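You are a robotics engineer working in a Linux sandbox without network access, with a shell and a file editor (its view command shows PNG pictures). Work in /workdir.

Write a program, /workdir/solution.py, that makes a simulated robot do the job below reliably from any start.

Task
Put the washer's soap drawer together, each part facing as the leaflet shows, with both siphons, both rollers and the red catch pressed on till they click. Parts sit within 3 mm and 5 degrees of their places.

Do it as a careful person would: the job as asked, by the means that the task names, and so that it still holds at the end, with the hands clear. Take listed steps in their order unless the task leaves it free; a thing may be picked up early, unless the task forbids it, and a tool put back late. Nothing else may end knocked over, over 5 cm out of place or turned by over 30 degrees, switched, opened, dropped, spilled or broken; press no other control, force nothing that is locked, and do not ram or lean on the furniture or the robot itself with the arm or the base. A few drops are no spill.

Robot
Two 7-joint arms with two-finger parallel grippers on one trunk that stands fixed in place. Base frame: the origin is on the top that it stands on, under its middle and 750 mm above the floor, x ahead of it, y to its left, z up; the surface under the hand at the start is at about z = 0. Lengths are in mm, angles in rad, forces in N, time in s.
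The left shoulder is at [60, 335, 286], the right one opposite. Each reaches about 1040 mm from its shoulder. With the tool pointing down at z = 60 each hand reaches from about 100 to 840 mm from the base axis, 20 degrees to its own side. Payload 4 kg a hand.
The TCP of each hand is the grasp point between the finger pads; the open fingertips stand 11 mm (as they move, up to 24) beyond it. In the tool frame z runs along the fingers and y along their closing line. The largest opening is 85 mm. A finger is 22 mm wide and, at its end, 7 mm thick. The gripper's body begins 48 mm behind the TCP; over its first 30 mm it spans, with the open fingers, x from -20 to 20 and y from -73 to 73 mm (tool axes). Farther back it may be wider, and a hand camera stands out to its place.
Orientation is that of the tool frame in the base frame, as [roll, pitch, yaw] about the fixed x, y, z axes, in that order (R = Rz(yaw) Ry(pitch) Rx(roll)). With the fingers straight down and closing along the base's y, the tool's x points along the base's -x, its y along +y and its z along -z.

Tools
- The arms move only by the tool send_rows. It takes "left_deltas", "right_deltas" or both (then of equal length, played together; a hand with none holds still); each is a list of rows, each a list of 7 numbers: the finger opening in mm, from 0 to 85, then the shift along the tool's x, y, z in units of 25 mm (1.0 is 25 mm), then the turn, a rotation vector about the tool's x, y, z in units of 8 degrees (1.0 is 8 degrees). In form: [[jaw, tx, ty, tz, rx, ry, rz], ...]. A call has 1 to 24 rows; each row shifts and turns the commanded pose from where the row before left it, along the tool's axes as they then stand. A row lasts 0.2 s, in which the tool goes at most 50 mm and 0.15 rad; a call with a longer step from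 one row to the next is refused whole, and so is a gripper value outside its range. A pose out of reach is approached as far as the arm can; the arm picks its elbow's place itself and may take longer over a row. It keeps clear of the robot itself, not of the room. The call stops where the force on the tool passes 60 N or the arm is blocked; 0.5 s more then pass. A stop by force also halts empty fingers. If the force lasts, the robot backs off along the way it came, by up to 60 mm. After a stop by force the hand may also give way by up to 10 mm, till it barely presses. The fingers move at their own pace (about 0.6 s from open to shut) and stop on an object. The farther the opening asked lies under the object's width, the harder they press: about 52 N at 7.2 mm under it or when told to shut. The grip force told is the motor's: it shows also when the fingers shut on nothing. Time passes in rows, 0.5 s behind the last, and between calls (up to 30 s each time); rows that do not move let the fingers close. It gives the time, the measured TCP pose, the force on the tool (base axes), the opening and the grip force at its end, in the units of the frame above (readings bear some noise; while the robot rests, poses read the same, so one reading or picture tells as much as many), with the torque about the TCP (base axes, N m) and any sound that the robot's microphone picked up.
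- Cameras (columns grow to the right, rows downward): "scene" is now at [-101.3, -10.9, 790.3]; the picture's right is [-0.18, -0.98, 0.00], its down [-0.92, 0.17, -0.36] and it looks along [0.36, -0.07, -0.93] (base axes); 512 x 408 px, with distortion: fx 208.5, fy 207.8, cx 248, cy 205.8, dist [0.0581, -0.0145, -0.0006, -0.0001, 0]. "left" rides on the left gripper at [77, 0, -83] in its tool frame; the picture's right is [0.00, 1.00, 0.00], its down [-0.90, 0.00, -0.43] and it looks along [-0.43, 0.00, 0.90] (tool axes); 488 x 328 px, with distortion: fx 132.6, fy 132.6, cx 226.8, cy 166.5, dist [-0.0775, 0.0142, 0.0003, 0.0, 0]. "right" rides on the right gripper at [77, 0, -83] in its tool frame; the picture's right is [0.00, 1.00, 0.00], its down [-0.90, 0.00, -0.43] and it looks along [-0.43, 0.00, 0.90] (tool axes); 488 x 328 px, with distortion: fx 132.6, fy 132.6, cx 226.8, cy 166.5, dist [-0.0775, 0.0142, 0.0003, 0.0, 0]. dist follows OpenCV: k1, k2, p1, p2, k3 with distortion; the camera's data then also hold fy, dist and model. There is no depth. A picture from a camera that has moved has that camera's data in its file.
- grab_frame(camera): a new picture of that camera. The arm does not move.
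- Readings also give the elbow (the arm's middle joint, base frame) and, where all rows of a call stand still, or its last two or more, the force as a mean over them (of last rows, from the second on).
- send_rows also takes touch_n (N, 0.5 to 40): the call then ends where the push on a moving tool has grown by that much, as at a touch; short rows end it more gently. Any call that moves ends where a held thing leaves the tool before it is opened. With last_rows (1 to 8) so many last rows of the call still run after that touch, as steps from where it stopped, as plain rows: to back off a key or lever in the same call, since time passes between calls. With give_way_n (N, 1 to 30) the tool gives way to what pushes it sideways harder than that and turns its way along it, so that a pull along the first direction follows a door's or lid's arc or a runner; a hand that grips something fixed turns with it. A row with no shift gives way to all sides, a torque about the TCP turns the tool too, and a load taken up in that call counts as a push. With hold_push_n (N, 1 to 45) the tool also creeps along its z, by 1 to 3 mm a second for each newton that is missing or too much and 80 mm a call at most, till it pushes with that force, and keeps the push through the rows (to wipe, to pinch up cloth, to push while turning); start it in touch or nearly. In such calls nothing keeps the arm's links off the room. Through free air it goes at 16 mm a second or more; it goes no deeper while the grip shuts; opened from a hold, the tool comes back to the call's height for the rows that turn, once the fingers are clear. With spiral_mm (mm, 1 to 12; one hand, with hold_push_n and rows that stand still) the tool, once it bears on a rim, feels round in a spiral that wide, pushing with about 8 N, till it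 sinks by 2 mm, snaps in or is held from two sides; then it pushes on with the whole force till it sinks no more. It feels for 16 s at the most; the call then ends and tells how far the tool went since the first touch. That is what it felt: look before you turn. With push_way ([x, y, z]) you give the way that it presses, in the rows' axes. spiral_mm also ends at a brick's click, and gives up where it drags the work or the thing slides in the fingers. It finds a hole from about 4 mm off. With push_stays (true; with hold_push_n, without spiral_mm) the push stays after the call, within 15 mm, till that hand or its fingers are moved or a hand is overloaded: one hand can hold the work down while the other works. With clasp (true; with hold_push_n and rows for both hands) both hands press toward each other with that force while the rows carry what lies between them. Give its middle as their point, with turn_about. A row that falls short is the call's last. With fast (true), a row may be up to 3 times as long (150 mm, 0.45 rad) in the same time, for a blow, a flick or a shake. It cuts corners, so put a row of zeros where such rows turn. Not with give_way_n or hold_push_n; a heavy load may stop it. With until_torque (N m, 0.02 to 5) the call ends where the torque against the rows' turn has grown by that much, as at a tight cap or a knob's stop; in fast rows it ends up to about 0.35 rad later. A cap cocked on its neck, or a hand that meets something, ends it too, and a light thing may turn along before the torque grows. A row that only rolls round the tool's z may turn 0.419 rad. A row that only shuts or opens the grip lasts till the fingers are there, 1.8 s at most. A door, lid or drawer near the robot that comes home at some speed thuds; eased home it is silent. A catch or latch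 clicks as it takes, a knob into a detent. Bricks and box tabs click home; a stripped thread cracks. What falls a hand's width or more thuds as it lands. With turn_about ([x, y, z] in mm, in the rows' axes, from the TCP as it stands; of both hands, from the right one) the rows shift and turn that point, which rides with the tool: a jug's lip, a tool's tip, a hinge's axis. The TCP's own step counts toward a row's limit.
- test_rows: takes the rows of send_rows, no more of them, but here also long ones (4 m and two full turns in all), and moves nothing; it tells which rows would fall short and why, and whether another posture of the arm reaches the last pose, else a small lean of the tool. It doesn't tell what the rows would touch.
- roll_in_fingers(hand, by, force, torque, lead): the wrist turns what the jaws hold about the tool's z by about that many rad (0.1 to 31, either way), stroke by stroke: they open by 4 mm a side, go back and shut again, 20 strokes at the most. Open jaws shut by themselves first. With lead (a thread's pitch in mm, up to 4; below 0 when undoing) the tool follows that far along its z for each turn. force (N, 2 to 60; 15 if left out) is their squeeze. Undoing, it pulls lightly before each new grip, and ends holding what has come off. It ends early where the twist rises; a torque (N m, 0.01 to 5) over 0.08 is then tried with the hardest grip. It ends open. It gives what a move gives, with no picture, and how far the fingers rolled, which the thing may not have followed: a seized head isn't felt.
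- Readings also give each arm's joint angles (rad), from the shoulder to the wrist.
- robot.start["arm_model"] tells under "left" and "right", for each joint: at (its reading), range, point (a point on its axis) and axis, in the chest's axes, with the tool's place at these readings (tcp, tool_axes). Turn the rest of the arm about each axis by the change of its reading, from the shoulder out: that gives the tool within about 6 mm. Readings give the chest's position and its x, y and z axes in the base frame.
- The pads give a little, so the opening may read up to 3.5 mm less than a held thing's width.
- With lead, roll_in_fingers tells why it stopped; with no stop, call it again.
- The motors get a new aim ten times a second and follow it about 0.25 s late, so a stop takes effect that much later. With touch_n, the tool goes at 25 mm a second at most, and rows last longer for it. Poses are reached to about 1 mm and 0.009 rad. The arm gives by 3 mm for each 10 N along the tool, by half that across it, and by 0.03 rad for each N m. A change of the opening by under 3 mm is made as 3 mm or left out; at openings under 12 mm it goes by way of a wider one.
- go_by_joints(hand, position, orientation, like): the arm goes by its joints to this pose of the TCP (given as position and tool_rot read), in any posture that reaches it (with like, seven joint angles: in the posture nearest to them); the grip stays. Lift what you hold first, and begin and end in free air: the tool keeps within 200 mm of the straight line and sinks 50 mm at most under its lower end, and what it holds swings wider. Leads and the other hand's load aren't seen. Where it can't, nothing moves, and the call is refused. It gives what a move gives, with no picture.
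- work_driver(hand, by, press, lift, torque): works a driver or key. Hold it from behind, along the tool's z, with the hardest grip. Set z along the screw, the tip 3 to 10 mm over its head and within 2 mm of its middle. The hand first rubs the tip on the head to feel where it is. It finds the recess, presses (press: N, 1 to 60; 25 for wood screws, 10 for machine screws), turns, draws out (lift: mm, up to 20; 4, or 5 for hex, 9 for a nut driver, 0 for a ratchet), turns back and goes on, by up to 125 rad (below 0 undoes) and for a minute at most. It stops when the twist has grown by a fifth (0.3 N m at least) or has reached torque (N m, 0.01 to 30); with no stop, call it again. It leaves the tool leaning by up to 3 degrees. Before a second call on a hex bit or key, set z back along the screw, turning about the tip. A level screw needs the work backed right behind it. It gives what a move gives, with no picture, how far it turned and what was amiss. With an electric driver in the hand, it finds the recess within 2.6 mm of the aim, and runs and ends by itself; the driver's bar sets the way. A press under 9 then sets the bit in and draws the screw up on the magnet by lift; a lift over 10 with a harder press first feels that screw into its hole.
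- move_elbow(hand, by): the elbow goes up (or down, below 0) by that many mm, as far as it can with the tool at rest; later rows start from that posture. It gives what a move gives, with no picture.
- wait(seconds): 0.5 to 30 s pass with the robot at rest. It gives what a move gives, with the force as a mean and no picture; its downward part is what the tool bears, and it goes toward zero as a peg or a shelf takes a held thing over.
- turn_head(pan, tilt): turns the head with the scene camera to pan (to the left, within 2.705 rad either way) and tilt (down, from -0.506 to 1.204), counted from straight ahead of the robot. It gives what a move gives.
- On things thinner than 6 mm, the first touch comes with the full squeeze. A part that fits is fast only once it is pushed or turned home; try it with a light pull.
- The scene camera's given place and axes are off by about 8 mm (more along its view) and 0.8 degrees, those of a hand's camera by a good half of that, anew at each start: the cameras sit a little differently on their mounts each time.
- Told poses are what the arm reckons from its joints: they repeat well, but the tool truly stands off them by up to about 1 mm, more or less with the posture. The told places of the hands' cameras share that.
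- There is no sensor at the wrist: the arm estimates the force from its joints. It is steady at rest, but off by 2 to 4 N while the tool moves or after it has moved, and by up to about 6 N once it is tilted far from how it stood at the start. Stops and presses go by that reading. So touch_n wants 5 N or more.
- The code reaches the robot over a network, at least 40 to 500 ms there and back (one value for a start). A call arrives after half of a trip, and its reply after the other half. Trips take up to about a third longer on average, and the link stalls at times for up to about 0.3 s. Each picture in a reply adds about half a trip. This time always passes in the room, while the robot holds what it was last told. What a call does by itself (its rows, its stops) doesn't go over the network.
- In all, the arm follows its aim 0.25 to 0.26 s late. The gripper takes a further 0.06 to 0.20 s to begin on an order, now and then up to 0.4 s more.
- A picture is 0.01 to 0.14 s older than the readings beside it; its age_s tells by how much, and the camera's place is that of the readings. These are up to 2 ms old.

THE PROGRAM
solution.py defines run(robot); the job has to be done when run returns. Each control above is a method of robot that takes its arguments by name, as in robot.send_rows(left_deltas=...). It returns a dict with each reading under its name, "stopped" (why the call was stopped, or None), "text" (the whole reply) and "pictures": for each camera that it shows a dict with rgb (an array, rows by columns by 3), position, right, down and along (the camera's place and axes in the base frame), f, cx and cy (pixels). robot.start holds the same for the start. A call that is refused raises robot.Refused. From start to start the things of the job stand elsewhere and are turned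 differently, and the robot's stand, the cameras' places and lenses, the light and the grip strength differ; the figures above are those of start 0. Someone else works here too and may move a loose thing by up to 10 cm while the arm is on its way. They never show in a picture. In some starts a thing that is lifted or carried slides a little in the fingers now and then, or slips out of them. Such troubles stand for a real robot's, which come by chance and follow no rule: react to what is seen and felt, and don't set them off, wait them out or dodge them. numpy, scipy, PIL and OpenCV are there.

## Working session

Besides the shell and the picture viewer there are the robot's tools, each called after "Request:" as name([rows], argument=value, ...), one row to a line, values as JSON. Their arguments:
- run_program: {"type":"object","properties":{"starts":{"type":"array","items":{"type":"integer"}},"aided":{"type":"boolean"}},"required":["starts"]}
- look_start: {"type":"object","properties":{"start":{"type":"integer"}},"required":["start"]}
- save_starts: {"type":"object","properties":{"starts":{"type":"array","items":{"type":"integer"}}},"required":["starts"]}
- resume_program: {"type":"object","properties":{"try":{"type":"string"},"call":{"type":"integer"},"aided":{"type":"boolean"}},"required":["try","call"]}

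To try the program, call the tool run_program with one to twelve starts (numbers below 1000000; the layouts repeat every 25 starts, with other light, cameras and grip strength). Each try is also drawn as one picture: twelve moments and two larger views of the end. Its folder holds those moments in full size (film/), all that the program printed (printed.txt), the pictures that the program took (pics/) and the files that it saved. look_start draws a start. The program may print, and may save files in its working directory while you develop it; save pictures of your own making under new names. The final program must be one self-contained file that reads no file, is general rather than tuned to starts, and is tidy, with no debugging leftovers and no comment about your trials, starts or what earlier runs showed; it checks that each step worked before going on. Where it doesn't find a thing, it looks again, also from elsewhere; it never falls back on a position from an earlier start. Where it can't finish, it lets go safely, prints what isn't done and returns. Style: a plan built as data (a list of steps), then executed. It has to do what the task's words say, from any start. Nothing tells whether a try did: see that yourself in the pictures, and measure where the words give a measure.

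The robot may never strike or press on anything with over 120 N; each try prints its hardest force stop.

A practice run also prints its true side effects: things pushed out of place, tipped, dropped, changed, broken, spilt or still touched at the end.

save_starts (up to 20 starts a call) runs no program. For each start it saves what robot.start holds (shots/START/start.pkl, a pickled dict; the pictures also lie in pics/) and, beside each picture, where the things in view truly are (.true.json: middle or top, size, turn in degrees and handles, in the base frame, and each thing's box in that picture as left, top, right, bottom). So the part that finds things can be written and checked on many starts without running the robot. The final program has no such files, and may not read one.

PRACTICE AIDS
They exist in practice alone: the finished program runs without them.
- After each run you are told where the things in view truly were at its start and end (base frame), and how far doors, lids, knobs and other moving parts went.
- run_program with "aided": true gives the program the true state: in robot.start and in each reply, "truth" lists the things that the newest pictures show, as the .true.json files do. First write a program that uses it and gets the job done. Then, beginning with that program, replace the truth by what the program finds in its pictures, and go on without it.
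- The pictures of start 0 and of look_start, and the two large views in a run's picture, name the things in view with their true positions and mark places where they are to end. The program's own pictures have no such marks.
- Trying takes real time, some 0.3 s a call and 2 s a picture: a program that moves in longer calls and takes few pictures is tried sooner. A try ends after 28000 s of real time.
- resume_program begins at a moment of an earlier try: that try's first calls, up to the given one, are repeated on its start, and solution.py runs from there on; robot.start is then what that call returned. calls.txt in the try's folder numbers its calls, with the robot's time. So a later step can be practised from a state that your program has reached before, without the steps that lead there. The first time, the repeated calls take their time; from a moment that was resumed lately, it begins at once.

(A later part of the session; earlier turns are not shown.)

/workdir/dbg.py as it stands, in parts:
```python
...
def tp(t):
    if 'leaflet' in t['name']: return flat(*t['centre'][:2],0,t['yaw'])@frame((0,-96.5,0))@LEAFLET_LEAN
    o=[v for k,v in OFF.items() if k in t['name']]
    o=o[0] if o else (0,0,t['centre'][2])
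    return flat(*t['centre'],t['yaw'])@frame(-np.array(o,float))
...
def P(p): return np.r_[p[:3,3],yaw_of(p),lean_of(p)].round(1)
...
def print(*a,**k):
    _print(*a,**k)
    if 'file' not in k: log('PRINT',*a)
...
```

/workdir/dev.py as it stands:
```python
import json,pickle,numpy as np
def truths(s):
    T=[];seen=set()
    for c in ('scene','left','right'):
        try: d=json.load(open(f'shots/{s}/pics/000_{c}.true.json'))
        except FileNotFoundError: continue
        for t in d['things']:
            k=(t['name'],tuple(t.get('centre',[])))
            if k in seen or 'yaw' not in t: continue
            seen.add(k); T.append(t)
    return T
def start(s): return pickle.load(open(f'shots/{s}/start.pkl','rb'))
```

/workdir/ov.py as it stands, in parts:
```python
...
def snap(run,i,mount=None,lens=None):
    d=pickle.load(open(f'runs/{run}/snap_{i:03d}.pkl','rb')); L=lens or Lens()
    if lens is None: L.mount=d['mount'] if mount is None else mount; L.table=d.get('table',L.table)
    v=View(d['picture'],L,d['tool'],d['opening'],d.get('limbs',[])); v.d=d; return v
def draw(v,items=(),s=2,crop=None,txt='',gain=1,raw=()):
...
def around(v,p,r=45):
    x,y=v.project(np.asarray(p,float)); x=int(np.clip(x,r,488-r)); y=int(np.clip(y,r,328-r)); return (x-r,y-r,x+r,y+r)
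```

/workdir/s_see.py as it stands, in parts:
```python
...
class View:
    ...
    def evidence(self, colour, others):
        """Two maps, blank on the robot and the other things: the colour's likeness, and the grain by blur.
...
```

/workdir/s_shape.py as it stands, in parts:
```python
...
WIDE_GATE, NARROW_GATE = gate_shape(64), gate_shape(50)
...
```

```bash
cd /workdir && cat s_parts.py ov.py fk.py g3.py dbg.py
```

```text
# ---------------------------------------------------------------- the parts and the plan

X, Y, Z = (1, 0, 0), (0, 1, 0), (0, 0, 1)


@dataclass(frozen=True)
class Hold:
    """Where the pads take a part, in the part's frame."""
    width: float
    pinch: tuple        # the middle of the stretch between the pads
    depth: float        # the height of that stretch
    closing: float      # the closing line's turn from the part's y
    cost: float = 0

    def grasp(self, tilt):
        """The tool's pose on the part, leaning by `tilt` about the closing line."""
        lean = np.radians(tilt)
        beyond = (self.depth / 2 - 11 * abs(np.sin(lean))) / np.cos(lean)
        return (frame(self.pinch) @ turned("z", self.closing) @ turned("y", -tilt) @ POINTING_DOWN
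                @ frame((0, 0, beyond - tip_reach(self.width))))


@dataclass(frozen=True)
class Pinch:
    """Where the pads can take a part that has fallen, in the part's frame."""
    width: float
    place: tuple
    closing: tuple = X

    def tool(self, pose, side, tilt, shift, dip):
        """The tool's pose with the pads' ends `dip` under the place; it leans and shifts in their plane."""
        closing = side * pose[:3, :3] @ self.closing
        down = unit(closing[2] * closing - UP)
        upright = frame(carry(pose, self.place) + dip * down, np.c_[np.cross(closing, down), closing, down])
        return upright @ turned("y", tilt) @ frame((shift, 0, -tip_reach(self.width)))


@dataclass(frozen=True, eq=False)
class Kind:
    """How one sort of thing rests, is held and is put in."""
    alike: tuple = (0,)             # the turns about its z that leave it the same
    holds: tuple = ()
    entry: float = 0                # how far above its seat it first meets the drawer
    clicks: bool = False
    rests: tuple = (frame(),)       # the usual way it rests, then those it can fall into
    heights: tuple = (0, FLOOR)     # how high above the table it usually rests
    lean: float = 0.02              # by how many degrees it may then lean
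    yaws: tuple = (0, 360)
    pinches: tuple = ()


def rests(**turns):
    """Upright, and turned by the given angles about the given axes."""
    return (frame(), *(turned(axis, angle) for axis, angles in turns.items() for angle in angles))


def gates(width):
    return Kind(
        alike=(0, 180), entry=56, holds=(Hold(4, (0, 0, 67), 16, 0),), rests=rests(x=(90,)),
        pinches=(*(Pinch(width, (0, 0, z)) for z in (25, 45)), Pinch(26, (0, 0, 68)), Pinch(75, (0, 0, 37.5), Z)))


ROUND = tuple(range(0, 360, 15))
BODIES = Kind(heights=(0, 0))
TRAYS = Kind(alike=(0, 180), heights=(0, 0))
LEAFLETS = Kind(rests=(LEAFLET_LEAN,), heights=(0, 0), yaws=(-160, -20))
SIPHONS = Kind(
    alike=ROUND, entry=27, clicks=True, holds=(Hold(18.8, (0, 0, 30), 20, 0),), rests=rests(x=(90, 180)),
    pinches=(*(Pinch(18.8, (0, 0, z)) for z in (12, 28)), Pinch(40, (0, 0, 20), Z)))
COVERS = Kind(
    entry=8, holds=tuple(Hold(11.7, (0, 0, 13.5), 13, turn) for turn in (90, 270)),
    rests=rests(y=(140, -140)), heights=(0, 12), lean=10,
    pinches=(Pinch(11.7, (0, 0, 14)), Pinch(25.6, (0, 0, 14), Y)))
ROLLERS = Kind(
    alike=ROUND, entry=11.5, clicks=True, rests=rests(x=(90,)),
    holds=tuple(Hold(24, (0, 0, 14 - depth / 2), depth, 0, cost) for depth, cost in ((11.6, 0), (8, 2), (4.8, 5))),
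    pinches=(Pinch(24, (0, 0, 9)), Pinch(14, (0, 0, 7), Z)))
CATCHES = Kind(
    entry=14, clicks=True, holds=tuple(Hold(24, (0, 0, 24), 12, turn) for turn in (90, 270)),
    rests=rests(x=(56, -90, 180), y=(90, -90)),
    pinches=(Pinch(24, (0, 0, 20)), Pinch(27.6, (0, -7.8, 27), Y), Pinch(12, (0, 0, 10), Y), Pinch(30, (0, 0, 15), Z)))
PANELS = Kind(
    entry=39, holds=tuple(Hold(17.8, (x, -20, 62), 24, turn, abs(x) / 10) for x in (0, -42, 42) for turn in (0, 180)),
    rests=rests(x=(90, -90, 180)),
    pinches=(Pinch(17.8, (0, -20, 62), Y), *(Pinch(16, (x, 0, 40)) for x in (-68, 68))))


@dataclass(frozen=True)
class Step:
    """One part, and its seat in the drawer's frame."""
    name: str
    colour: str
    shape: Shape
    kind: Kind
    seat: tuple
    corner: tuple = None            # the corner that goes in first, of a plate that fits snugly between walls
    over: str = None                # the part that has to be in before, since this one covers its seat


PLAN = [
    Step("softener siphon", "blue", WIDE_SIPHON, SIPHONS, (7, 54.25, 8)),
    Step("bleach siphon", "yellow", NARROW_SIPHON, SIPHONS, (7, -54.25, 8)),
    Step("softener cover", "blue", COVER, COVERS, (7, 54.25, 52), (25.5, -52, 0), "softener siphon"),
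    Step("bleach cover", "yellow", COVER, COVERS, (7, -54.25, 52), (25.5, 52, 0), "bleach siphon"),
    Step("wide gate", "green", WIDE_GATE, gates(64), (-54.5, 30, 4)),
    Step("narrow gate", "slate", NARROW_GATE, gates(50), (61.5, -20, 4)),
    Step("left roller", "black", ROLLER, ROLLERS, (-68, 127, 46)),
    Step("right roller", "black", ROLLER, ROLLERS, (68, 127, 46)),
    Step("release catch", "red", CATCH, CATCHES, (0, 123, 46)),
    Step("front panel", "grey", PANEL, PANELS, (0, -122, 1)),
]


@dataclass(eq=False)
class Thing:
    """Something on the table; `pose` is None while it isn't known, and `last` is then where it was."""
    name: str
    colour: str
    shape: Shape
    kind: Kind
    pose: np.ndarray = None
    last: np.ndarray = None
    upset: bool = False             # whether it may lie in any way
    looks: int = 0                  # how often the cameras have gone to look for it
exec(''.join(open(f).read() for f in ('s_kin.py','s_shape.py','s_see.py','s_parts.py','s_arm.py','s_bench.py','s_find.py','s_job.py')))
import tools,glob,pickle,json,time
np.set_printoptions(suppress=True,precision=2,linewidth=170)
OFF={'soap drawer body':(0,4,30),'release catch':(0,-8,15),'drawer front panel':(0,-10.5,37),'glide roller':(0,0,7),'siphon':(0,0,20),'cover':(0,0,10),'gate':(0,0,37.5)}
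NM={'left roller':'glide roller','right roller':'glide roller','front panel':'drawer front panel','drawer body':'soap drawer body','leaflet':'soap drawer leaflet'}
def tp(t):
    if 'leaflet' in t['name']: return flat(*t['centre'][:2],0,t['yaw'])@frame((0,-96.5,0))@LEAFLET_LEAN
    o=[v for k,v in OFF.items() if k in t['name']]
    o=o[0] if o else (0,0,t['centre'][2])
    return flat(*t['centre'],t['yaw'])@frame(-np.array(o,float))
def yaw_of(pose): return np.degrees(np.arctan2(pose[1, 0], pose[0, 0]))
def P(p): return np.r_[p[:3,3],yaw_of(p),lean_of(p)]
def snap(run,i,mount=None,lens=None):
    d=pickle.load(open(f'runs/{run}/snap_{i:03d}.pkl','rb')); L=lens or Lens()
    if lens is None: L.mount=d['mount'] if mount is None else mount; L.table=d.get('table',L.table)
    v=View(d['picture'],L,d['tool'],d['opening'],d.get('limbs',[])); v.d=d; return v
def draw(v,items=(),s=2,crop=None,txt='',gain=1,raw=()):
    im=cv2.resize(np.clip(v.rgb[:,:,::-1]*gain,0,255).astype(np.uint8),None,fx=s,fy=s,interpolation=cv2.INTER_CUBIC)
    pts=[v.trace(sh,p)[1] for sh,p in items]
    for sh,p in raw:
        c=carry(inv(v.pose)@p,sh.points); pts.append(v.pixels(c[c[:,2]>15]))
    for q in pts:
        for x,y in (q+.5)*s-.5: cv2.circle(im,(int(round(x)),int(round(y))),0 if s<3 else 1,(0,255,0),-1)
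    if crop: im=im[crop[1]*s:crop[3]*s,crop[0]*s:crop[2]*s].copy()
    cv2.putText(im,txt,(5,20),0,.6,(0,255,255),2); return im
def around(v,p,r=45):
    x,y=v.project(np.asarray(p,float)); x=int(np.clip(x,r,488-r)); y=int(np.clip(y,r,328-r)); return (x-r,y-r,x+r,y+r)
from ov import *
import dev
class FakeRobot:
    class Refused(Exception): pass
    def __init__(s,start): s.start=start
def bench_at(run,i):
    s=int(run.split('start')[1]); b=Bench(FakeRobot(dev.start(s%25))); v=snap(run,i)
    for t,p in zip([b.body,b.leaflet,*b.trays,*b.parts.values()],v.d['known'].values()): t.pose=p
    return b,v
from ov import *
from dev import *
import sys
class R: pass
s=int(sys.argv[1]); r=R(); r.start=start(s); b=Bench(r); T={t['name']:t for t in truths(s)}
V=[look(b,arm,r.start['pictures'][arm.name]) for arm in b.arms]
for arm,v in zip(b.arms,V): arm.lens.learn_table([v],[]); print(arm.lens.table)
maps=maps_for(b,b.body,V); true=tp(T['soap drawer body'])
q,sup=refine(b,b.body,true,V,WIDE[1:]); print(P(q),sup,[x[0] for x in agreement(BODY,q[None],maps)],merit(BODY,q[None],maps))
for p in search(BODY,maps,frame(),(0,0),TABLE,(0,360),5): print(P(p),merit(BODY,p[None],maps))
cv2.imwrite('o.png',np.vstack([np.hstack([draw(w,s=1) for w in V]),np.hstack([cv2.cvtColor(((m[1]+1)*127).astype(np.uint8),cv2.COLOR_GRAY2BGR) for m in maps])]))


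import pickle, time, traceback
np.set_printoptions(suppress=True, precision=2, linewidth=200)
OFF={'soap drawer body':(0,4,30),'release catch':(0,-8,15),'drawer front panel':(0,-10.5,37),'glide roller':(0,0,7),'siphon':(0,0,20),'cover':(0,0,10),'gate':(0,0,37.5)}
NM={'left roller':'glide roller','right roller':'glide roller','front panel':'drawer front panel','drawer body':'soap drawer body','leaflet':'soap drawer leaflet'}
def tp(t):
    if 'leaflet' in t['name']: return flat(*t['centre'][:2],0,t['yaw'])@frame((0,-96.5,0))@LEAFLET_LEAN
    o=[v for k,v in OFF.items() if k in t['name']]
    o=o[0] if o else (0,0,t['centre'][2])
    return flat(*t['centre'],t['yaw'])@frame(-np.array(o,float))
def yaw_of(pose): return np.degrees(np.arctan2(pose[1, 0], pose[0, 0]))
def P(p): return np.r_[p[:3,3],yaw_of(p),lean_of(p)].round(1)
G=dict(n=0,calls=0,truth={},t=0,bench=None,ids=[]); LOG=open('log.txt','w')
def log(*a): print(f"[{G['t']:.0f} c{G['calls']}]",*a,file=LOG,flush=True)
_print=print
def print(*a,**k):
    _print(*a,**k)
    if 'file' not in k: log('PRINT',*a)
REL={}
def watch(r,arm=None):
    ts=r.get('truth') or []; body=[t for t in ts if t['name']=='soap drawer body']
    for t in ts:
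        if body and 'tilt' in t and 'centre' in t and 'roller' not in t['name']: REL[t['name']]=(inv(tp(body[0]))@tp(t),t['tilt'])
    for t in r.get('truth') or []:
        if 'tilt' not in t or 'centre' not in t: continue
        n=t['name']; c=np.array(t['centre'])
        if n=='glide roller':
            two=[u for u in r['truth'] if u['name']==n]
            if len(two)==2: n+=str([id(u) for u in two].index(id(t)))
            else:
                ks=[k for k in G['truth'] if k.startswith(n)]
                n=min(ks,key=lambda k:np.linalg.norm(G['truth'][k]['centre']-c)) if ks else n+'0'
        old=G['truth'].get(n); G['truth'][n]=t
        held=[a for a in G['bench'].arms if a.load and NM.get(a.load.name,a.load.name)==t['name'] and np.linalg.norm(c-a.tool[:3,3])<90]
        if not held and old and 'roller' not in n and (np.abs(old['centre']-c).max()>7 or abs(old['tilt']-t['tilt'])>4) and not any(s.name==n or NM.get(s.name)==n for s in G['bench'].seated):
            log('  ~~MOVED',n,old['centre'],old['yaw'],old['tilt'],'->',t['centre'],t['yaw'],t['tilt'],t['foot_top_z'])
def err(thing,pose):
    n=NM.get(thing.name,thing.name); ts=[t for k,t in G['truth'].items() if n in k]
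    if not ts or pose is None: return ''
    t=min(ts,key=lambda t:np.linalg.norm(tp(t)[:3,3]-pose[:3,3])); e=apart(tp(t),pose)
    sym={1:360,2:180}.get(len(thing.kind.alike),1e-3); e[5]=(yaw_of(pose)-t['yaw']+sym/2)%sym-sym/2
    mid=np.linalg.norm(carry(pose,thing.shape.middle)-t['centre'])
    return f"err {e.round(1)} tilt {t['tilt']}"+(' <<<<' if thing.kind not in (LEAFLETS,) and (np.linalg.norm(e[:3])>5 if t['tilt']<2 else mid>6 and thing.kind not in(CATCHES,PANELS)) else '')
_look=look
def look(bench,arm,picture=None):
    G['bench']=bench; truth=arm.robot.start.get('truth')
    if picture is None:
        r=_call(arm,arm.robot.grab_frame,camera=arm.name); picture=r['pictures'][arm.name]; truth=r.get('truth'); G['calls']+=1
        if 'heard' in r['text']: log('  LOOK',r['text'][:200])
    watch({'truth':truth}); v=_look(bench,arm,picture); v.n=G['n']
    if arm.load and truth:
        ts=[t for t in truth if NM.get(arm.load.name,arm.load.name) in t['name']]
        if ts:
            t=min(ts,key=lambda t:np.linalg.norm(t['centre']-arm.tool[:3,3])); o=[x for k,x in OFF.items() if k in t['name']][0]
            log('inhand',arm.load.name,(np.array(t['centre'])-carry(arm.tool@inv(arm.grasp),np.array(o,float))).round(1),'tilt',t['tilt'])
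    pickle.dump(dict(picture=picture,hand=arm.name,tool=arm.tool,opening=arm.opening,mount=arm.lens.mount.copy(),table=arm.lens.table,limbs=v.limbs,truth=truth,t=G['t'],load=arm.load and arm.load.name,grasp=arm.grasp,
        known={t.name+str(i):t.pose for i,t in enumerate([bench.body,bench.leaflet,*bench.trays,*bench.parts.values()])}),open(f"snap_{G['n']:03d}.pkl",'wb')); G['n']+=1
    return v
_call=Arm.call
def call(self,control,**a):
    G['calls']+=1
    try: r=_call(self,control,**a)
    except Exception as e: log('  REFUSED',repr(e)[:200]); raise
    G['t']=r['time_s']
    ex=[l[:160] for l in r['text'].split('\n') if l and not l.startswith(('left_','right_','chest','head p','time','right joints','left joints','stops so'))]
    ex=[l.replace('the force on the tool changed by as much as was asked','TOUCH') for l in ex]
    opt={k:v for k,v in a.items() if 'deltas' not in k and k not in('hand','position','orientation','like','push_way')}
    log(f"   {self.name[0]}{'J' if 'like' in a else ''} {opt or ''} at {self.read('position')} F {self.read('contact_force')} w {self.opening} g {self.read('grip_force')} {ex or ''}")
    return r
Arm.call=call
_conv=convincing
def convincing(thing,pose,support,maps,**k):
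    ok=_conv(thing,pose,support,maps,**k); c,l,s=(x[0] for x in agreement(thing.shape,pose[None],maps))
    who=traceback.extract_stack()[-2].name
    log(f"{who} {thing.name} {'ok' if ok else 'NO'} v{[m[0].n for m in maps][-3:]} sup {support:.2f} col {c/max(s,.01):.2f} lin {l/max(s,.01):.2f} shown {s:.2f} {P(pose)} {err(thing,pose)}")
    return ok
_ls=looks_seated
def looks_seated(bench,step,views):
    ok=_ls(bench,step,views); seat,others=bench.seat(step),in_front(bench,bench.parts[step])
    sh=sum(len(v.trace(step.shape,seat,others)[0]) for v in views)/max(1,sum(len(v.trace(step.shape,seat)[0]) for v in views))
    log(f"seatcheck {step.name} {'ok' if ok else 'NO'} v{[v.n for v in views]} shown {sh:.2f} s0 {fit(step.shape,seat,views,SEATED,(1.5,1.5),others)[1]:.2f} {err(bench.parts[step],seat)}")
    return ok
def wrap(name,after=None):
    f=globals()[name]
    def g(*a,**k):
        log('>>',name,*[x.name for x in a if hasattr(x,'name')]); r=f(*a,**k)
        if after: after(r,*a)
        return r
    globals()[name]=g
wrap('calibrate',lambda r,b,arm: log('calib',arm.name,len(r),arm.lens.mount,arm.lens.table,err(b.body,b.body.pose)))
_take=take
def take(bench,part,g):
    log('>> take',part.name,g.arm.name,'TURN' if part.upset else '',f"w{g.width}+{g.opening-g.width:.0f} cost {g.cost:.1f} tilt {180-lean_of(g.tool):.0f} from",P(part.pose)); _take(bench,part,g)
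wrap('size_up',lambda r,b,p: log('sized',p.name,'upset' if p.upset else 'usual',None if p.pose is None else P(p.pose)))
for n_ in ('insert','set_down','press','look_round','check_seats','put_aside'): wrap(n_)
_run=run
def run(robot):
    t0=time.time()
    try: _run(robot)
    except Exception: log(traceback.format_exc()); print(traceback.format_exc()[-700:])
    b=G['bench']; arm=b.arms[0]
    for a in b.arms: look(b,a)
    T=G['truth']
    if T:
        body=tp(T['soap drawer body']); bad=[]
        for st in PLAN:
            ts=[t for k,t in T.items() if NM.get(st.name,st.name) in k]
            es=[np.r_[apart(frame(st.seat),REL[t['name']][0] if 'siphon' in st.name else inv(body)@tp(t)),t['tilt']] for t in ts]; e=min(es,key=lambda e:np.linalg.norm(e[:3])); log('FINAL',st.name,e.round(1))
            yaw=abs((e[5]+90)%180-90) if len(st.kind.alike)==2 else abs(e[5])*(len(st.kind.alike)==1)
            if np.linalg.norm(e[:3])>2.9 or e[6]>4 or yaw>4 or (st.kind.clicks and abs(e[2])>.4): bad.append(st.name+(' flipped' if e[6]>176 and np.linalg.norm(e[:3])<.9 else ''))
        print('TRUTH BAD' if bad else 'TRUTH OK',bad)
    print(f"sim {G['t']:.0f}s real {time.time()-t0:.0f}s")
```

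```bash
cd /workdir && grep -v '^\[[0-9]* c[0-9]*\]    ' runs/033_start315/log.txt | head -50 | cut -c1-190
```

```text
[0 c0] locate drawer body ok v[0, 1] sup 0.77 col 0.84 lin 0.62 shown 0.77 [263.3 -98.6   0.  -88.8   0. ] err [-3.7 -4.5  0.  -0.  -0.  -0.8] tilt 0 <<<<
[0 c0] locate leaflet ok v[0, 1] sup 0.71 col 0.09 lin 0.65 shown 0.71 [ 428.4 -141.3    0.   -91.2   36. ] err [-3.9 -2.6 -1.9  0.   0.1 -0.2] tilt 0
[0 c0] >> calibrate left
[0 c0] >> look_round left
[22 c8] calib left 4 [-5.35  1.24 -1.12 -0.32  0.62 -0.08] [ 0.09 -0.54  4.25] err [-0.9 -0.9  0.  -0.  -0.  -0.6] tilt 0
[22 c8] >> calibrate right
[22 c8] >> look_round right
[48 c17] calib right 4 [-0.1   3.49 -3.16 -0.1  -0.15 -0.2 ] [ 0.08 -0.45  4.42] err [ 0.5 -0.6  0.  -0.  -0.  -0.4] tilt 0
[48 c17] locate leaflet ok v[7, 8, 9] sup 0.70 col 0.93 lin 0.79 shown 0.32 [ 434.9 -143.7    0.   -90.9   36. ] err [-1.7  2.7  2.   0.  -0.1  0.1] tilt 0
[48 c17] locate tray NO v[7, 8, 9] sup 0.48 col 1.00 lin 0.59 shown 0.69 [267.9 177.6   0.  -79.6   0. ] err [ 2.5  0.4  0.  -0.  -0.  -1.6] tilt 0
[48 c17] locate tray NO v[7, 8, 9] sup 0.48 col 1.00 lin 0.59 shown 0.69 [267.9 177.6   0.  -79.6   0. ] err [ 2.5  0.4  0.  -0.  -0.  -1.6] tilt 0
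[48 c17] confirm drawer body ok v[4, 6, 8] sup 0.80 col 1.02 lin 0.67 shown 1.00 [ 267.2 -101.7    0.   -88.6    0. ] err [-0.5 -0.8  0.  -0.  -0.  -0.6] tilt 0
[48 c17] locate tray NO v[4, 6, 8] sup 0.46 col 1.11 lin 0.60 shown 0.69 [267.4 180.2   0.  101.3   0. ] err [-0.1  0.4  0.   0.  -0.  -0.7] tilt 0
[48 c17] locate tray NO v[4, 6, 8] sup 0.46 col 1.11 lin 0.60 shown 0.69 [267.4 180.2   0.  101.3   0. ] err [-0.1  0.4  0.   0.  -0.  -0.7] tilt 0
[48 c17] locate front panel ok v[4, 6, 8] sup 0.58 col 0.80 lin 0.44 shown 0.42 [244.4 323.4   0.1  11.3   0. ] err [-261.6  834.5   -3.9    0.    -0.    27.3] tilt 0 <<<<
[48 c17] locate softener cover NO v[4, 6, 8] sup 0.68 col -0.38 lin 0.59 shown 1.00 [ 326.3 -106.1    6.2   91.5    1.4] err [ 170.6 -335.8   -4.8   -1.    -1.3  105.5] tilt 2 <<<<
[48 c17] locate bleach cover ok v[4, 6, 8] sup 0.87 col 1.14 lin 0.69 shown 0.96 [262.3  99.5  11.4 168.6   1.8] err [ 1.  -1.3 -0.6 -1.4 -1.1 -0.4] tilt 2
[48 c17] locate wide gate ok v[4, 6, 8] sup 0.80 col 0.92 lin 0.38 shown 0.55 [372.2 154.6   1.8 100.7   0. ] err [-0.7 -0.7 -2.7 -0.  -0.  -1.3] tilt 0
[48 c17] locate narrow gate NO v[4, 6, 8] sup 0.31 col 0.45 lin 0.23 shown 0.94 [398.   87.4   3.3  66.4   0. ] err [162.3  10.4  -1.2   0.    0.  -35.6] tilt 0 <<<<
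[48 c17] locate release catch ok v[4, 6, 8] sup 0.78 col 0.94 lin 0.25 shown 0.23 [ 361.4 -491.4    4.   -96.3    0. ] err [-3.8 -4.5 -0.  -0.   0.   9.7] tilt 0 <<<<
[48 c17] locate softener siphon ok v[4, 6, 8] sup 0.84 col 0.77 lin 0.62 shown 0.94 [ 187.5  118.6    4.  -149.5    0. ] err [-0.7 -0.4  0.  -0.  -0.  -0. ] tilt 0
[48 c17] locate bleach siphon ok v[4, 6, 8] sup 0.91 col 0.98 lin 0.73 shown 0.48 [169.5 212.8   1.5  83.3   0. ] err [-6.8  0.9 -2.5 -0.   0.  -0. ] tilt 0 <<<<
[48 c17] locate left roller ok v[4, 6, 8] sup 0.97 col 1.23 lin 0.56 shown 0.53 [ 281.9 -476.     0.    50.2    0. ] err [ 3.2 -0.3 -4.   0.  -0.   0. ] tilt 0 <<<<
[48 c17] locate right roller ok v[4, 6, 8] sup 0.58 col 0.66 lin 0.19 shown 1.00 [ 362.4 -174.1    1.2  107.9    0. ] err [ 148.5 -265.7   -2.8   -0.    -0.    -0. ] tilt 0 <<<<
[48 c17] >> take softener siphon right  w18.8+9 cost 0.0 tilt 0 from [ 187.5  118.6    4.  -149.5    0. ]
[89 c21] confirm softener siphon ok v[10, 11] sup 0.97 col 0.63 lin 0.81 shown 1.00 [ 188.   118.     3.8 -149.5    0. ] err [-0.  -0.  -0.2  0.   0.  -0. ] tilt 0
[95 c24] confirm softener siphon ok v[10, 11, 12] sup 0.95 col 0.63 lin 0.82 shown 1.00 [ 187.7  117.9    3.8 -149.5    0. ] err [ 0.  -0.3 -0.2  0.   0.  -0. ] tilt 0
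[104 c30] >> insert softener siphon right
[109 c32] inhand softener siphon [0.4 0.2 0.4] tilt 0
[109 c32] confirm drawer body ok v[13] sup 0.79 col 1.06 lin 0.71 shown 0.85 [ 267.1 -102.6    0.   -88.4    0. ] err [ 0.4 -0.9  0.  -0.  -0.  -0.4] tilt 0
[114 c34] inhand softener siphon [ 0.4  0.3 -0. ] tilt 0
[114 c34] confirm drawer body ok v[14] sup 0.84 col 0.97 lin 0.74 shown 0.70 [ 266.8 -102.8    0.   -88.4    0. ] err [ 0.6 -1.2  0.  -0.  -0.  -0.4] tilt 0
[133 c47] >> check_seats
[133 c47] confirm drawer body ok v[15, 16] sup 0.79 col 0.94 lin 0.78 shown 0.70 [ 266.9 -103.2    0.   -88.4    0. ] err [ 1.1 -1.1  0.  -0.  -0.   0.6] tilt 0
[133 c47] seatcheck softener siphon ok v[15, 16] shown 0.94 s0 0.84 err [ 0.1 -1.   0.  -0.  -0.  -0. ] tilt 0
[133 c47] >> take bleach siphon right  w18.8+9 cost 1.8 tilt 10 from [169.5 212.8   1.5  83.3   0. ]
[149 c52] confirm bleach siphon ok v[17, 18] sup 0.89 col 1.29 lin 0.87 shown 1.00 [169.2 205.9   2.   83.3   0. ] err [-0.1 -0.8 -2.   0.   0.  -0. ] tilt 0
[154 c55] confirm bleach siphon ok v[17, 18, 19] sup 0.87 col 1.28 lin 0.84 shown 1.00 [169.6 206.1   2.5  83.3   0. ] err [-0.2 -0.4 -1.5  0.   0.  -0. ] tilt 0
[165 c62] >> insert bleach siphon right
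[174 c64] inhand bleach siphon [-0.   0.3  1.2] tilt 0
[174 c64] confirm drawer body ok v[20] sup 0.79 col 0.90 lin 0.62 shown 0.96 [ 266.9 -102.8    0.   -88.5    0. ] err [ 0.7 -1.1  0.  -0.  -0.   0.5] tilt 0
[179 c66] inhand bleach siphon [ 0.3 -0.2  1.7] tilt 0
[179 c66] confirm drawer body ok v[21] sup 0.85 col 0.78 lin 0.59 shown 0.77 [ 267.2 -103.4    0.   -88.5    0. ] err [ 1.3 -0.8  0.  -0.  -0.   0.5] tilt 0
[197 c78] >> check_seats
[197 c78] confirm drawer body ok v[22, 23] sup 0.74 col 0.76 lin 0.65 shown 0.75 [ 267.4 -103.8    0.   -88.4    0. ] err [ 1.7 -0.7  0.  -0.  -0.  -0.4] tilt 0
[197 c78] seatcheck bleach siphon ok v[22, 23] shown 0.75 s0 0.88 err [-1.5  0.   0.  -0.   0.   0. ] tilt 0
[197 c78] >> look_round
[222 c84] confirm drawer body ok v[24, 25, 26] sup 0.84 col 0.97 lin 0.73 shown 0.85 [ 267.5 -103.4    0.   -88.4    0. ] err [ 1.3 -0.5  0.  -0.  -0.  -0.4] tilt 0
[222 c84] confirm bleach cover ok v[24, 25, 26] sup 0.96 col 1.35 lin 0.77 shown 0.93 [261.9  98.   11.6 168.8   1.5] err [ 1.   0.2 -0.4 -1.4 -0.6 -0.2] tilt 2
[222 c84] confirm wide gate ok v[24, 25, 26] sup 0.60 col 0.87 lin 0.50 shown 0.89 [372.5 154.8   1.7 101.2   0. ] err [-0.8 -0.4 -2.8 -0.  -0.  -0.8] tilt 0
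```

```bash
cd /workdir && cat s_bench.py
```

```text
# ---------------------------------------------------------------- the bench: what stands where, and ways between

CARRY_HEIGHT = 185
TILTS = (0, 10, -10, 20, -20, 30, -30)
PINCH_STYLES = ((0, 0), (0, 7), (0, -7), *((side * tilt, side * 11) for tilt in (30, 45, 60) for side in (1, -1)))
DIPS = (7, 5, 3.3, 1.8)
DETOUR, HOPELESS = 9, 99

# The width is what the pads hold, the opening what they come with; `inner` is the tool's pose in the part's frame.
Grasp = collections.namedtuple("Grasp", "cost arm width opening tool inner")


class Bench:
    """The arms and the things on the table, with the means to move among them."""

    def __init__(self, robot):
        readings = dict(robot.start)
        self.arms = [Arm(robot, name, readings) for name in HANDS]
        self.body = Thing("drawer body", "grey", BODY, BODIES)
        self.leaflet = Thing("leaflet", "paper", LEAFLET, LEAFLETS)
        self.trays = [Thing("tray", "tray", TRAY, TRAYS) for _ in range(2)]
        self.parts = {step: Thing(step.name, step.colour, step.shape, step.kind) for step in PLAN}
        self.seated, self.unclicked = [], []
        self.setbacks = collections.Counter()

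    def other(self, arm):
        return self.arms[arm is self.arms[0]]

    def seat(self, step):
        if self.body.pose is None:
            raise Trouble("the drawer body is out of sight")
        return self.body.pose @ frame(step.seat)

    def note(self, thing, pose):
        """Notes where a thing is; seated parts go with the body."""
        thing.pose = pose
        for step in self.seated if thing is self.body else ():
            self.parts[step].pose = None if pose is None else self.seat(step)

    def lose(self, thing, upset=False):
        """Forgets where a thing is; one that was dropped or bumped may be upset."""
        if thing.pose is not None:
            thing.last = thing.pose[:3, 3] * (1, 1, 0)
        thing.upset |= upset
        self.note(thing, None)

    def standing(self, *left_out):
        """Shapes and poses of the known things that no hand holds."""
        left_out = [*left_out, *(arm.load for arm in self.arms)]
        things = [self.body, self.leaflet, *self.trays, *self.parts.values()]
        return [(thing.shape, thing.pose) for thing in things if thing.pose is not None and thing not in left_out]

    def room(self, arm, joints, rival=None, things=True, opening=None):
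        """For each posture, how far the arm keeps from the room, the things and the rival arm's balls."""
        centres, radii = arm.balls(joints, opening)
        on_links = np.arange(len(radii)) < LINK_BALLS
        gaps = [centres[..., 2], TRUNK.gap(centres), ARM_BASES.gap(centres) + 999 * on_links]
        if self.leaflet.pose is not None:
            gaps += [WALL_BEHIND_LEAFLET - from_leaflet(self.leaflet.pose, centres)[..., 1],
                     LEAFLET.gap(carry(inv(self.leaflet.pose), centres))]
        if things:
            gaps += [shape.gap(carry(inv(pose), centres)) for shape, pose in self.standing(self.leaflet)]
        else:
            gaps = gaps[1:]
        if rival is not None:
            gaps.append((np.linalg.norm(centres[..., None, :] - rival[0], axis=-1) - rival[1]).min(-1) - 15)
        return np.nan_to_num((np.min(gaps, 0) - radii).min(1), nan=-999)

    def strain(self, arm, tools, opening=None):
        """Postures for tool poses, and how awkward each is for the arm."""
        joints = arm.chain.inverse(tools)
        slack = np.min([arm.chain.slack(joints), np.abs(joints[:, 5]) - 0.15, joints[:, 3] - 0.35], 0)
        room = self.room(arm, joints, things=False, opening=opening)
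        crossing = np.linalg.norm(tools[:, :2, 3] - 200 * tools[:, :2, 2] - self.other(arm).shoulder[:2], axis=1)
        cost = sum(np.maximum(0, want) ** 2 for want in ((0.3 - slack) / 0.15, (50 - room) / 18, (230 - crossing) / 25))
        return joints, np.where((slack > 0.04) & (room > 3), cost, HOPELESS)

    def shaft_strain(self, arm, tools, opening):
        """How awkward it is to go straight down from the carrying height to each tool pose."""
        low, cost = self.strain(arm, tools, opening)
        high, high_cost = self.strain(arm, np.array([overhead(tool) for tool in tools]), opening)
        return np.where(np.abs(high - low).max(1) < 1.0, np.maximum(cost, high_cost), HOPELESS)

    def route(self, arm, goal, rival):
        """Postures that lead clear of everything to the goal posture, or None."""
        start = arm.joints
        margin = min(15, self.room(arm, [start, goal], rival).min() - 3)

        def clear(*postures):
            legs = [np.linspace(a, b, 3 + int(np.abs(b - a).max() * 12)) for a, b in zip(postures, postures[1:])]
            return self.room(arm, np.concatenate(legs), rival).min() >= margin

        if clear(start, goal):
            return [goal]
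        for reach, height in ((300, 260), (220, 340), (170, 420)):
            tucked = [tucked_posture(arm, joints[0], reach, height, joints[6]) for joints in (start, goal)]
            for way in ([(tucked[0] + tucked[1]) / 2], tucked[:1], tucked[1:], tucked):
                if clear(start, *way, goal):
                    return [*way, goal]
        return None

    def make_way(self, arm, postures):
        """Parks the other arm, if it is in the way of this arm's postures."""
        idle = self.other(arm)
        centres, radii = arm.balls(postures)
        swept = centres.reshape(-1, 3), np.tile(radii, len(centres))
        if rival_gap(idle, idle.joints, swept)[0] > 45:
            return
        outward = np.sign(idle.shoulder[1] * idle.chain.axes[0, 2])
        berths = np.array([tucked_posture(idle, outward * np.radians(angle), 200, 340, roll)
                           for angle in range(-15, 136, 15) for roll in (idle.joints[6], 0)])
        merit = np.minimum(self.room(idle, berths, swept), 70) - 2 * np.abs(berths - idle.joints).max(1)
        for berth in berths[np.argsort(-merit)[:6]]:
            way = self.route(idle, berth, balls_now(arm))
            if way:
                for joints in way:
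                    idle.swing(joints)
                return
        raise Blocked(arm, "the other one can't make way")

    def travel(self, arm, tool, then=()):
        """Brings the tool to a pose in free air; `then` are poses that it will go on to."""
        postures = arm.chain.inverse([tool, *then])
        if np.isnan(postures[0]).any():
            raise Blocked(arm, "the place is out of reach")
        way = self.route(arm, postures[0], None)
        if way:
            corners = [arm.joints, *way]
            swept = [np.linspace(a, b, 6) for a, b in zip(corners, corners[1:])]
            self.make_way(arm, np.concatenate([*swept, postures[~np.isnan(postures).any(1)]]))
            way = self.route(arm, postures[0], balls_now(self.other(arm)))
        if not way:
            raise Blocked(arm, "there is no clear way")
        for joints in way:
            arm.swing(joints)

    def best_stance(self, arm, kind, pose, grasp, width, others):
        """The cheapest tool pose that holds a part at `pose` with this grasp: (cost, tool pose)."""
        tools = np.array([pose @ turned("z", turn) @ grasp for turn in kind.alike])
        costs = self.shaft_strain(arm, tools, width + 8)
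        best = HOPELESS, None
        for k in np.argsort(costs):
            if costs[k] >= best[0]:
                break
            gap = min(hand_clearance(tools[k], opening, others) for opening in (width, width + 9))
            cost = costs[k] + max(0, 6 - gap) ** 2 / 12 + HOPELESS * (gap < 0.7)
            if cost < best[0]:
                best = cost, tools[k]
        return best

    def stances(self, part, pose):
        """The usual grasps that suit a standing part at this pose, by arm, hold and tilt."""
        others, found = self.standing(part), {}
        for arm, hold, tilt in itertools.product(self.arms, part.kind.holds, TILTS):
            if hold.depth - 11 * abs(np.sin(np.radians(tilt))) < 2.8:
                continue
            cost, tool = self.best_stance(arm, part.kind, pose, hold.grasp(tilt), hold.width, others)
            if cost < HOPELESS:
                cost += hold.cost / 2 + (tilt / 14) ** 2 + 6 * self.setbacks[arm, part]
                found[arm, hold, tilt] = Grasp(cost, arm, hold.width, hold.width + 9, tool, hold.grasp(tilt))
        return found

    def work_area(self):
        """The outline of the table's part that lies between the robot and the things."""
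        things = [thing for thing in (self.body, self.leaflet, *self.trays) if thing.pose is not None]
        corners = np.concatenate([*(carry(thing.pose, thing.shape.points) for thing in things), ARM_BASES.points])
        return cv2.convexHull(corners[corners[:, 2] < 10, :2].astype(np.float32))

    def free_spots(self, part, rest):
        """Poses on the bare table of the work area, where the part has room to rest in that way."""
        area, outline = self.work_area(), part.shape.points[::max(1, len(part.shape.points) // 40)]
        grid = itertools.product(range(100, 600, 35), range(-600, 600, 35))
        places = [place for place in grid if cv2.pointPolygonTest(area, place, True) > 40]
        states = [(x, y, 0.0, yaw) for x, y in places for yaw in range(0, 360, 30)]
        spots = placed(part.shape, rest, np.reshape(states, (-1, 4)))
        for shape, pose in [*self.standing(part), *FIXTURES]:
            local = inv(pose) @ spots
            points = outline @ local[:, :3, :3].transpose(0, 2, 1) + local[:, None, :3, 3]
            beyond = np.maximum(shape.points.min(0) - points, points - shape.points.max(0))
            spots = spots[(shape.gap(points) if shape is ARM_BASES else beyond.max(-1)).min(1) > 22]
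        return spots

    def change_over(self, part, rest, first, second):
        """The cheapest way to leave a part on a free spot with one of the first grasps, for one of the second.

        Gives a list of that one way, or of none: its cost, the first grasp, and the tool's pose as it lets go.
        """
        spots, others, legs = self.free_spots(part, rest), self.standing(part), []
        if not (first and second and len(spots)):
            return []
        for grasps in (first, second):
            grasps = sorted(grasps, key=lambda grasp: grasp.cost)[:8]
            costs = np.array([grasp.cost + self.shaft_strain(grasp.arm, spots @ grasp.inner, grasp.opening)
                              for grasp in grasps])
            legs.append((costs.min(0), [grasps[k] for k in costs.argmin(0)]))
        totals = legs[0][0] + legs[1][0]
        for k in np.argsort(totals)[:200]:
            pair = [grasps[k] for _, grasps in legs]
            gaps = (hand_clearance(raised(spots[k] @ grasp.inner, 5), grasp.width + 14, others) for grasp in pair)
            if totals[k] < HOPELESS and all(gap > 2 for gap in gaps):
                return [(totals[k], pair[0], spots[k] @ pair[0].inner)]
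        return []

    def best_carry(self, step):
        """How to take a standing part: (cost, grasp, the tool's pose where the grasp has to be changed), or None."""
        part = self.parts[step]
        taking, putting = self.stances(part, part.pose), self.stances(part, self.seat(step))
        ways = [(taking[key].cost + putting[key].cost - DETOUR, taking[key], None) for key in taking if key in putting]
        if all(cost > 0 for cost, *_ in ways):
            ways += self.change_over(part, frame(), taking.values(), putting.values())
        return min(ways, key=lambda way: way[0], default=None)

    def best_turn(self, step):
        """Like best_carry, for a part that lies anyhow: it goes to a free spot, turned toward upright."""
        part, rests = self.parts[step], step.kind.rests
        taking, ways = [{} for _ in rests], []
        options = list(pinch_grasps(part, part.pose, self.standing(part)))
        for arm in self.arms if options else ():
            strains = self.shaft_strain(arm, np.array([grasp.tool for _, grasp, _ in options]), 40)
            for (style, grasp, ends), strain in zip(options, strains + 6 * self.setbacks[arm, part]):
                for k, cost in ends.items():
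                    total = strain + grasp.cost + cost
                    if total < min(HOPELESS, taking[k].get((arm, style), (HOPELESS,))[0]):
                        taking[k][arm, style] = grasp._replace(cost=total, arm=arm)
        for rest, grasps in zip(rests, taking):
            if grasps and lean_of(rest) > 1:
                onward = [grasp._replace(cost=grasp.cost + cost + lean_of(rests[k]) / 3 + 20, arm=arm)
                          for _, grasp, ends in pinch_grasps(part, raised(rest, -foot_of(part.shape, rest)), [])
                          for k, cost in ends.items() if lean_of(rests[k]) < lean_of(rest) - 1 for arm in self.arms]
                ways += self.change_over(part, rest, grasps.values(), onward)
            elif grasps:
                ways += self.change_over(part, rest, grasps.values(), self.stances(part, self.seat(step)).values())
        return min(ways, key=lambda way: way[0], default=None)


def pinch_grasps(part, pose, others):
    """Grasps with a level closing line that keep clear of the others, for a part that lies at the pose.

    Yields each one's style, the grasp without an arm, and the cost of each rest (by index) that it can lead to.
    """
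    shape, kind = part.shape, part.kind
    for pinch, turn, side, (tilt, shift) in itertools.product(kind.pinches, kind.alike, (1, -1), PINCH_STYLES):
        start = pose @ turned("z", turn)
        if abs(start[2, :3] @ pinch.closing) > (0.14 if kind.alike is ROUND and pinch.closing is X else 0.3):
            continue
        tools = [pinch.tool(start, side, tilt, shift, dip) for dip in DIPS]
        ends = {k: raised(rest, 5 - foot_of(shape, rest)) @ inv(start) for k, rest in enumerate(kind.rests)}
        ends = {k: end for k, end in ends.items()
                if abs((end @ tools[0])[2, 1]) < 0.05 and lean_of(end @ tools[0]) > 117}
        clear = (tool for tool in tools if hand_clearance(raised(tool, 1.5), pinch.width, others) > 1.5)
        tool = next(clear, None) if ends else None
        if tool is None:
            continue
        for margin in (9, 5):
            if hand_clearance(raised(tool, 1.5), pinch.width + margin, [*others, (shape, pose)]) > 1.2:
                cost = (tilt / 30) ** 2 + (9 - margin) + (abs(shift) if tilt == 0 else 0) / 2
                grasp = Grasp(cost, None, pinch.width, pinch.width + margin, tool, inv(start) @ tool)
                costs = {k: ((180 - lean_of(end @ tool)) / 30) ** 2 for k, end in ends.items()
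                         if hand_clearance(end @ tool, pinch.width, []) > 2}
                yield (pinch, side, tilt, shift), grasp, costs
                break


def from_leaflet(pose, points):
    """The points' places along the foot of a leaflet at that pose, behind it and above the table."""
    return carry(LEAFLET_LEAN @ inv(pose), points)


def overhead(tool):
    return raised(tool, max(0, CARRY_HEIGHT - tool[2, 3]))


def balls_now(arm):
    centres, radii = arm.balls(arm.joints)
    return centres[0], radii


def rival_gap(arm, joints, rival):
    centres, radii = arm.balls(joints)
    return (np.linalg.norm(centres[:, :, None] - rival[0], axis=-1) - rival[1] - radii[:, None]).min((1, 2))


def tucked_posture(arm, swing, reach, height, roll):
    """The posture with the tool pointing down near its own shoulder, for given first and last joints."""
    joints = arm.chain.inverse(flat(arm.shoulder[0] + reach, arm.shoulder[1], height, 180) @ POINTING_DOWN)[0]
    joints[[0, 6]] = swing, roll
    return joints
```

```bash
cd /workdir && cat > h1.py <<'E'
from fk import *
run='033_start315'
V=[snap(run,i) for i in (24,25,26,48,49,50)]
T={t['name']:t for v in V for t in v.d['truth']}
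g=tp(T['narrow gate']) if 'narrow gate' in T else None
print([n for n in T])
n=[k for k in T if 'narrow' in k][0]; g=tp(T[n]); print(P(g))
rows=[]
for v in V[:3]:
    c=around(v,g[:3,3]+(0,0,35),60)
    m=v.evidence('slate',[])[0][c[1]:c[3],c[0]:c[2]]
    m=cv2.resize(cv2.cvtColor(((m+1)*127).astype(np.uint8),cv2.COLOR_GRAY2BGR),None,fx=4,fy=4)
    rows.append(np.hstack([draw(v,s=4,crop=c,gain=2),draw(v,[(NARROW_GATE,g)],s=4,crop=c,gain=2),m]))
cv2.imwrite('o.png',np.vstack(rows))
E
OMP_NUM_THREADS=1 python h1.py
```

```text
['soap drawer body', 'softener cover', 'bleach cover', 'wide gate', 'narrow gate', 'drawer front panel', 'softener siphon', 'bleach siphon', 'glide roller', 'release catch', 'soap drawer insert tray', 'soap drawer leaflet']
[354.  244.    4.5 -78.    0. ]
```

View /workdir/o.png

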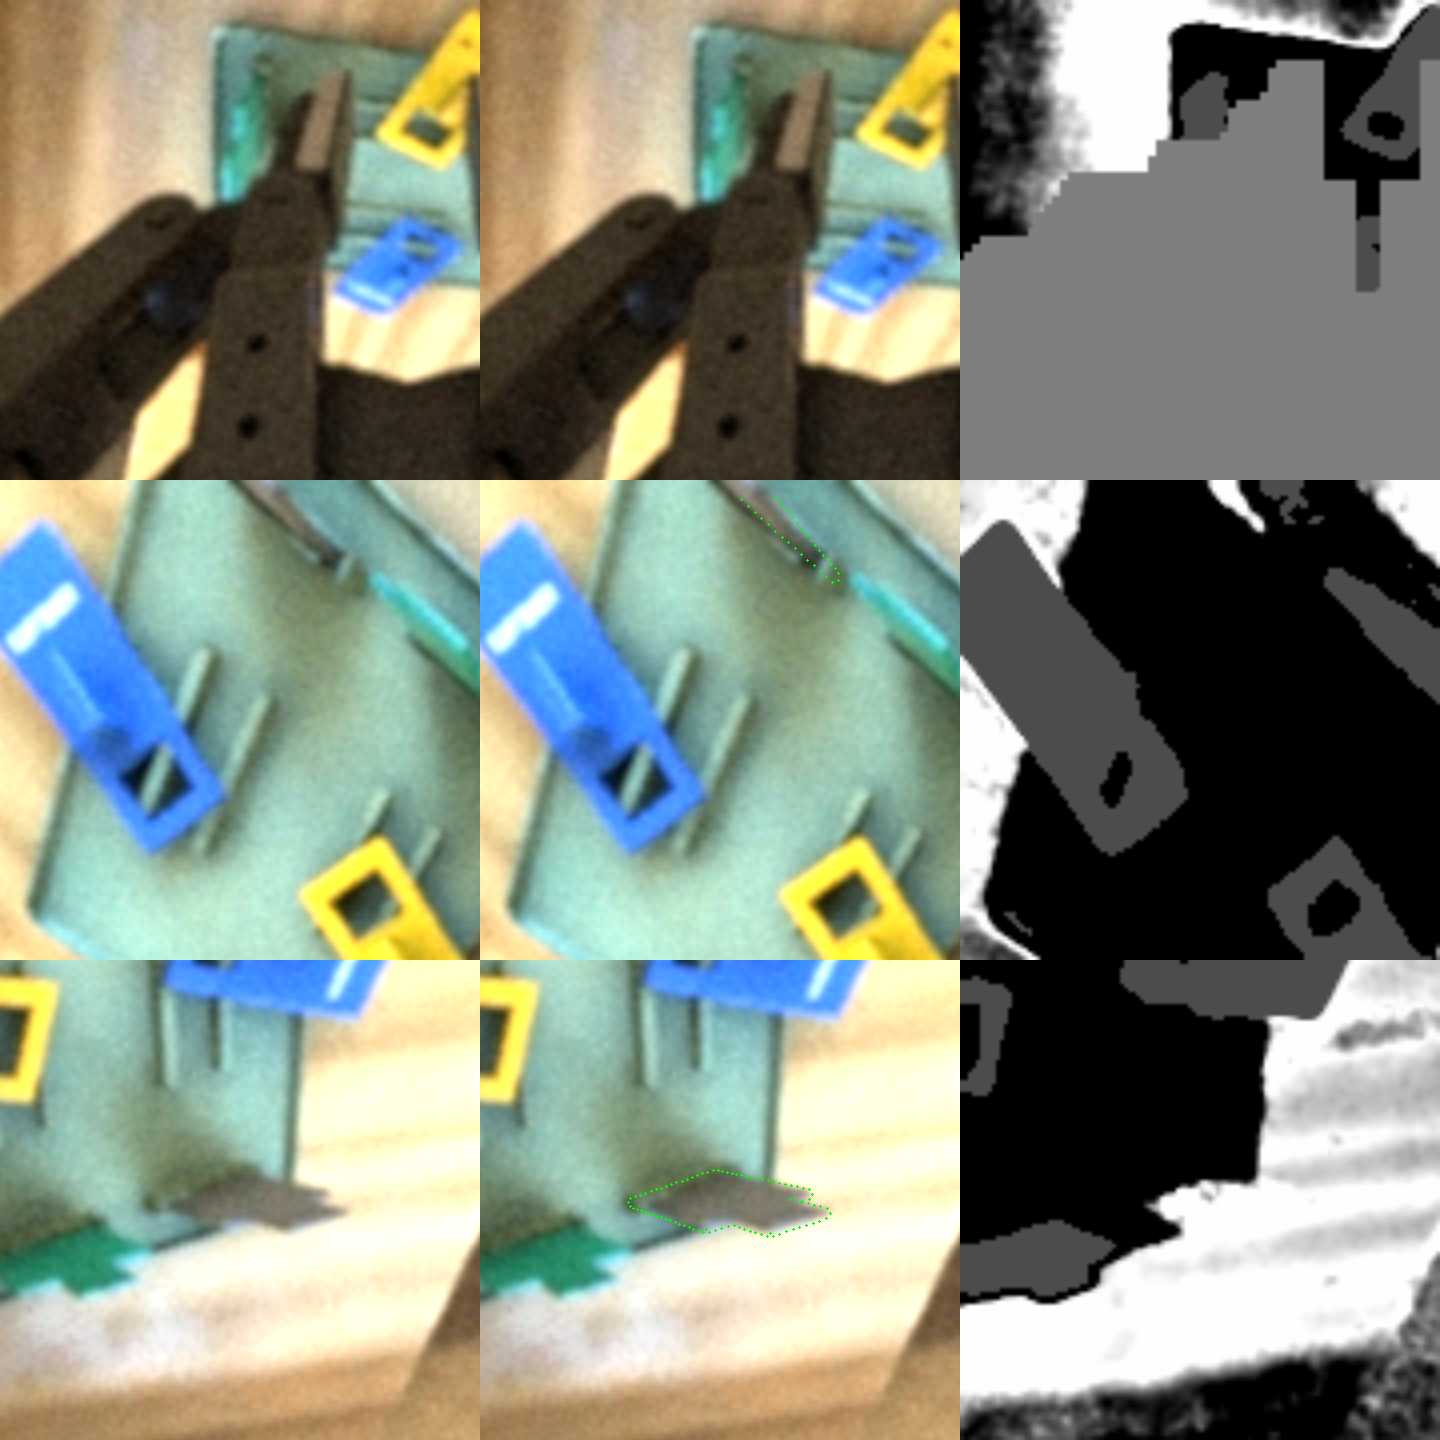

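```bash
cd /workdir && cat > h2.py <<'E'
from fk import *
run='033_start315'
V=[snap(run,i) for i in (2,4,24,26,6,8)]
rows=[]
for v in V:
    t=v.tones-v.lens.table
    im=[draw(v,s=1,gain=1.3)]
    for k,sc in ((0,600),(1,250),(2,120)):
        im.append(cv2.applyColorMap(np.clip(t[...,k]*sc+128,0,255).astype(np.uint8),cv2.COLORMAP_JET))
    rows.append(np.hstack(im)); print(v.d['hand'],v.lens.table)
cv2.imwrite('o.png',np.vstack(rows))
E
OMP_NUM_THREADS=1 python h2.py
```

```text
left [ 0.04 -0.35  4.37]
left [ 0.04 -0.35  4.37]
right [ 0.08 -0.45  4.42]
right [ 0.08 -0.45  4.42]
right [ 0.07 -0.55  4.32]
right [ 0.07 -0.55  4.32]
```

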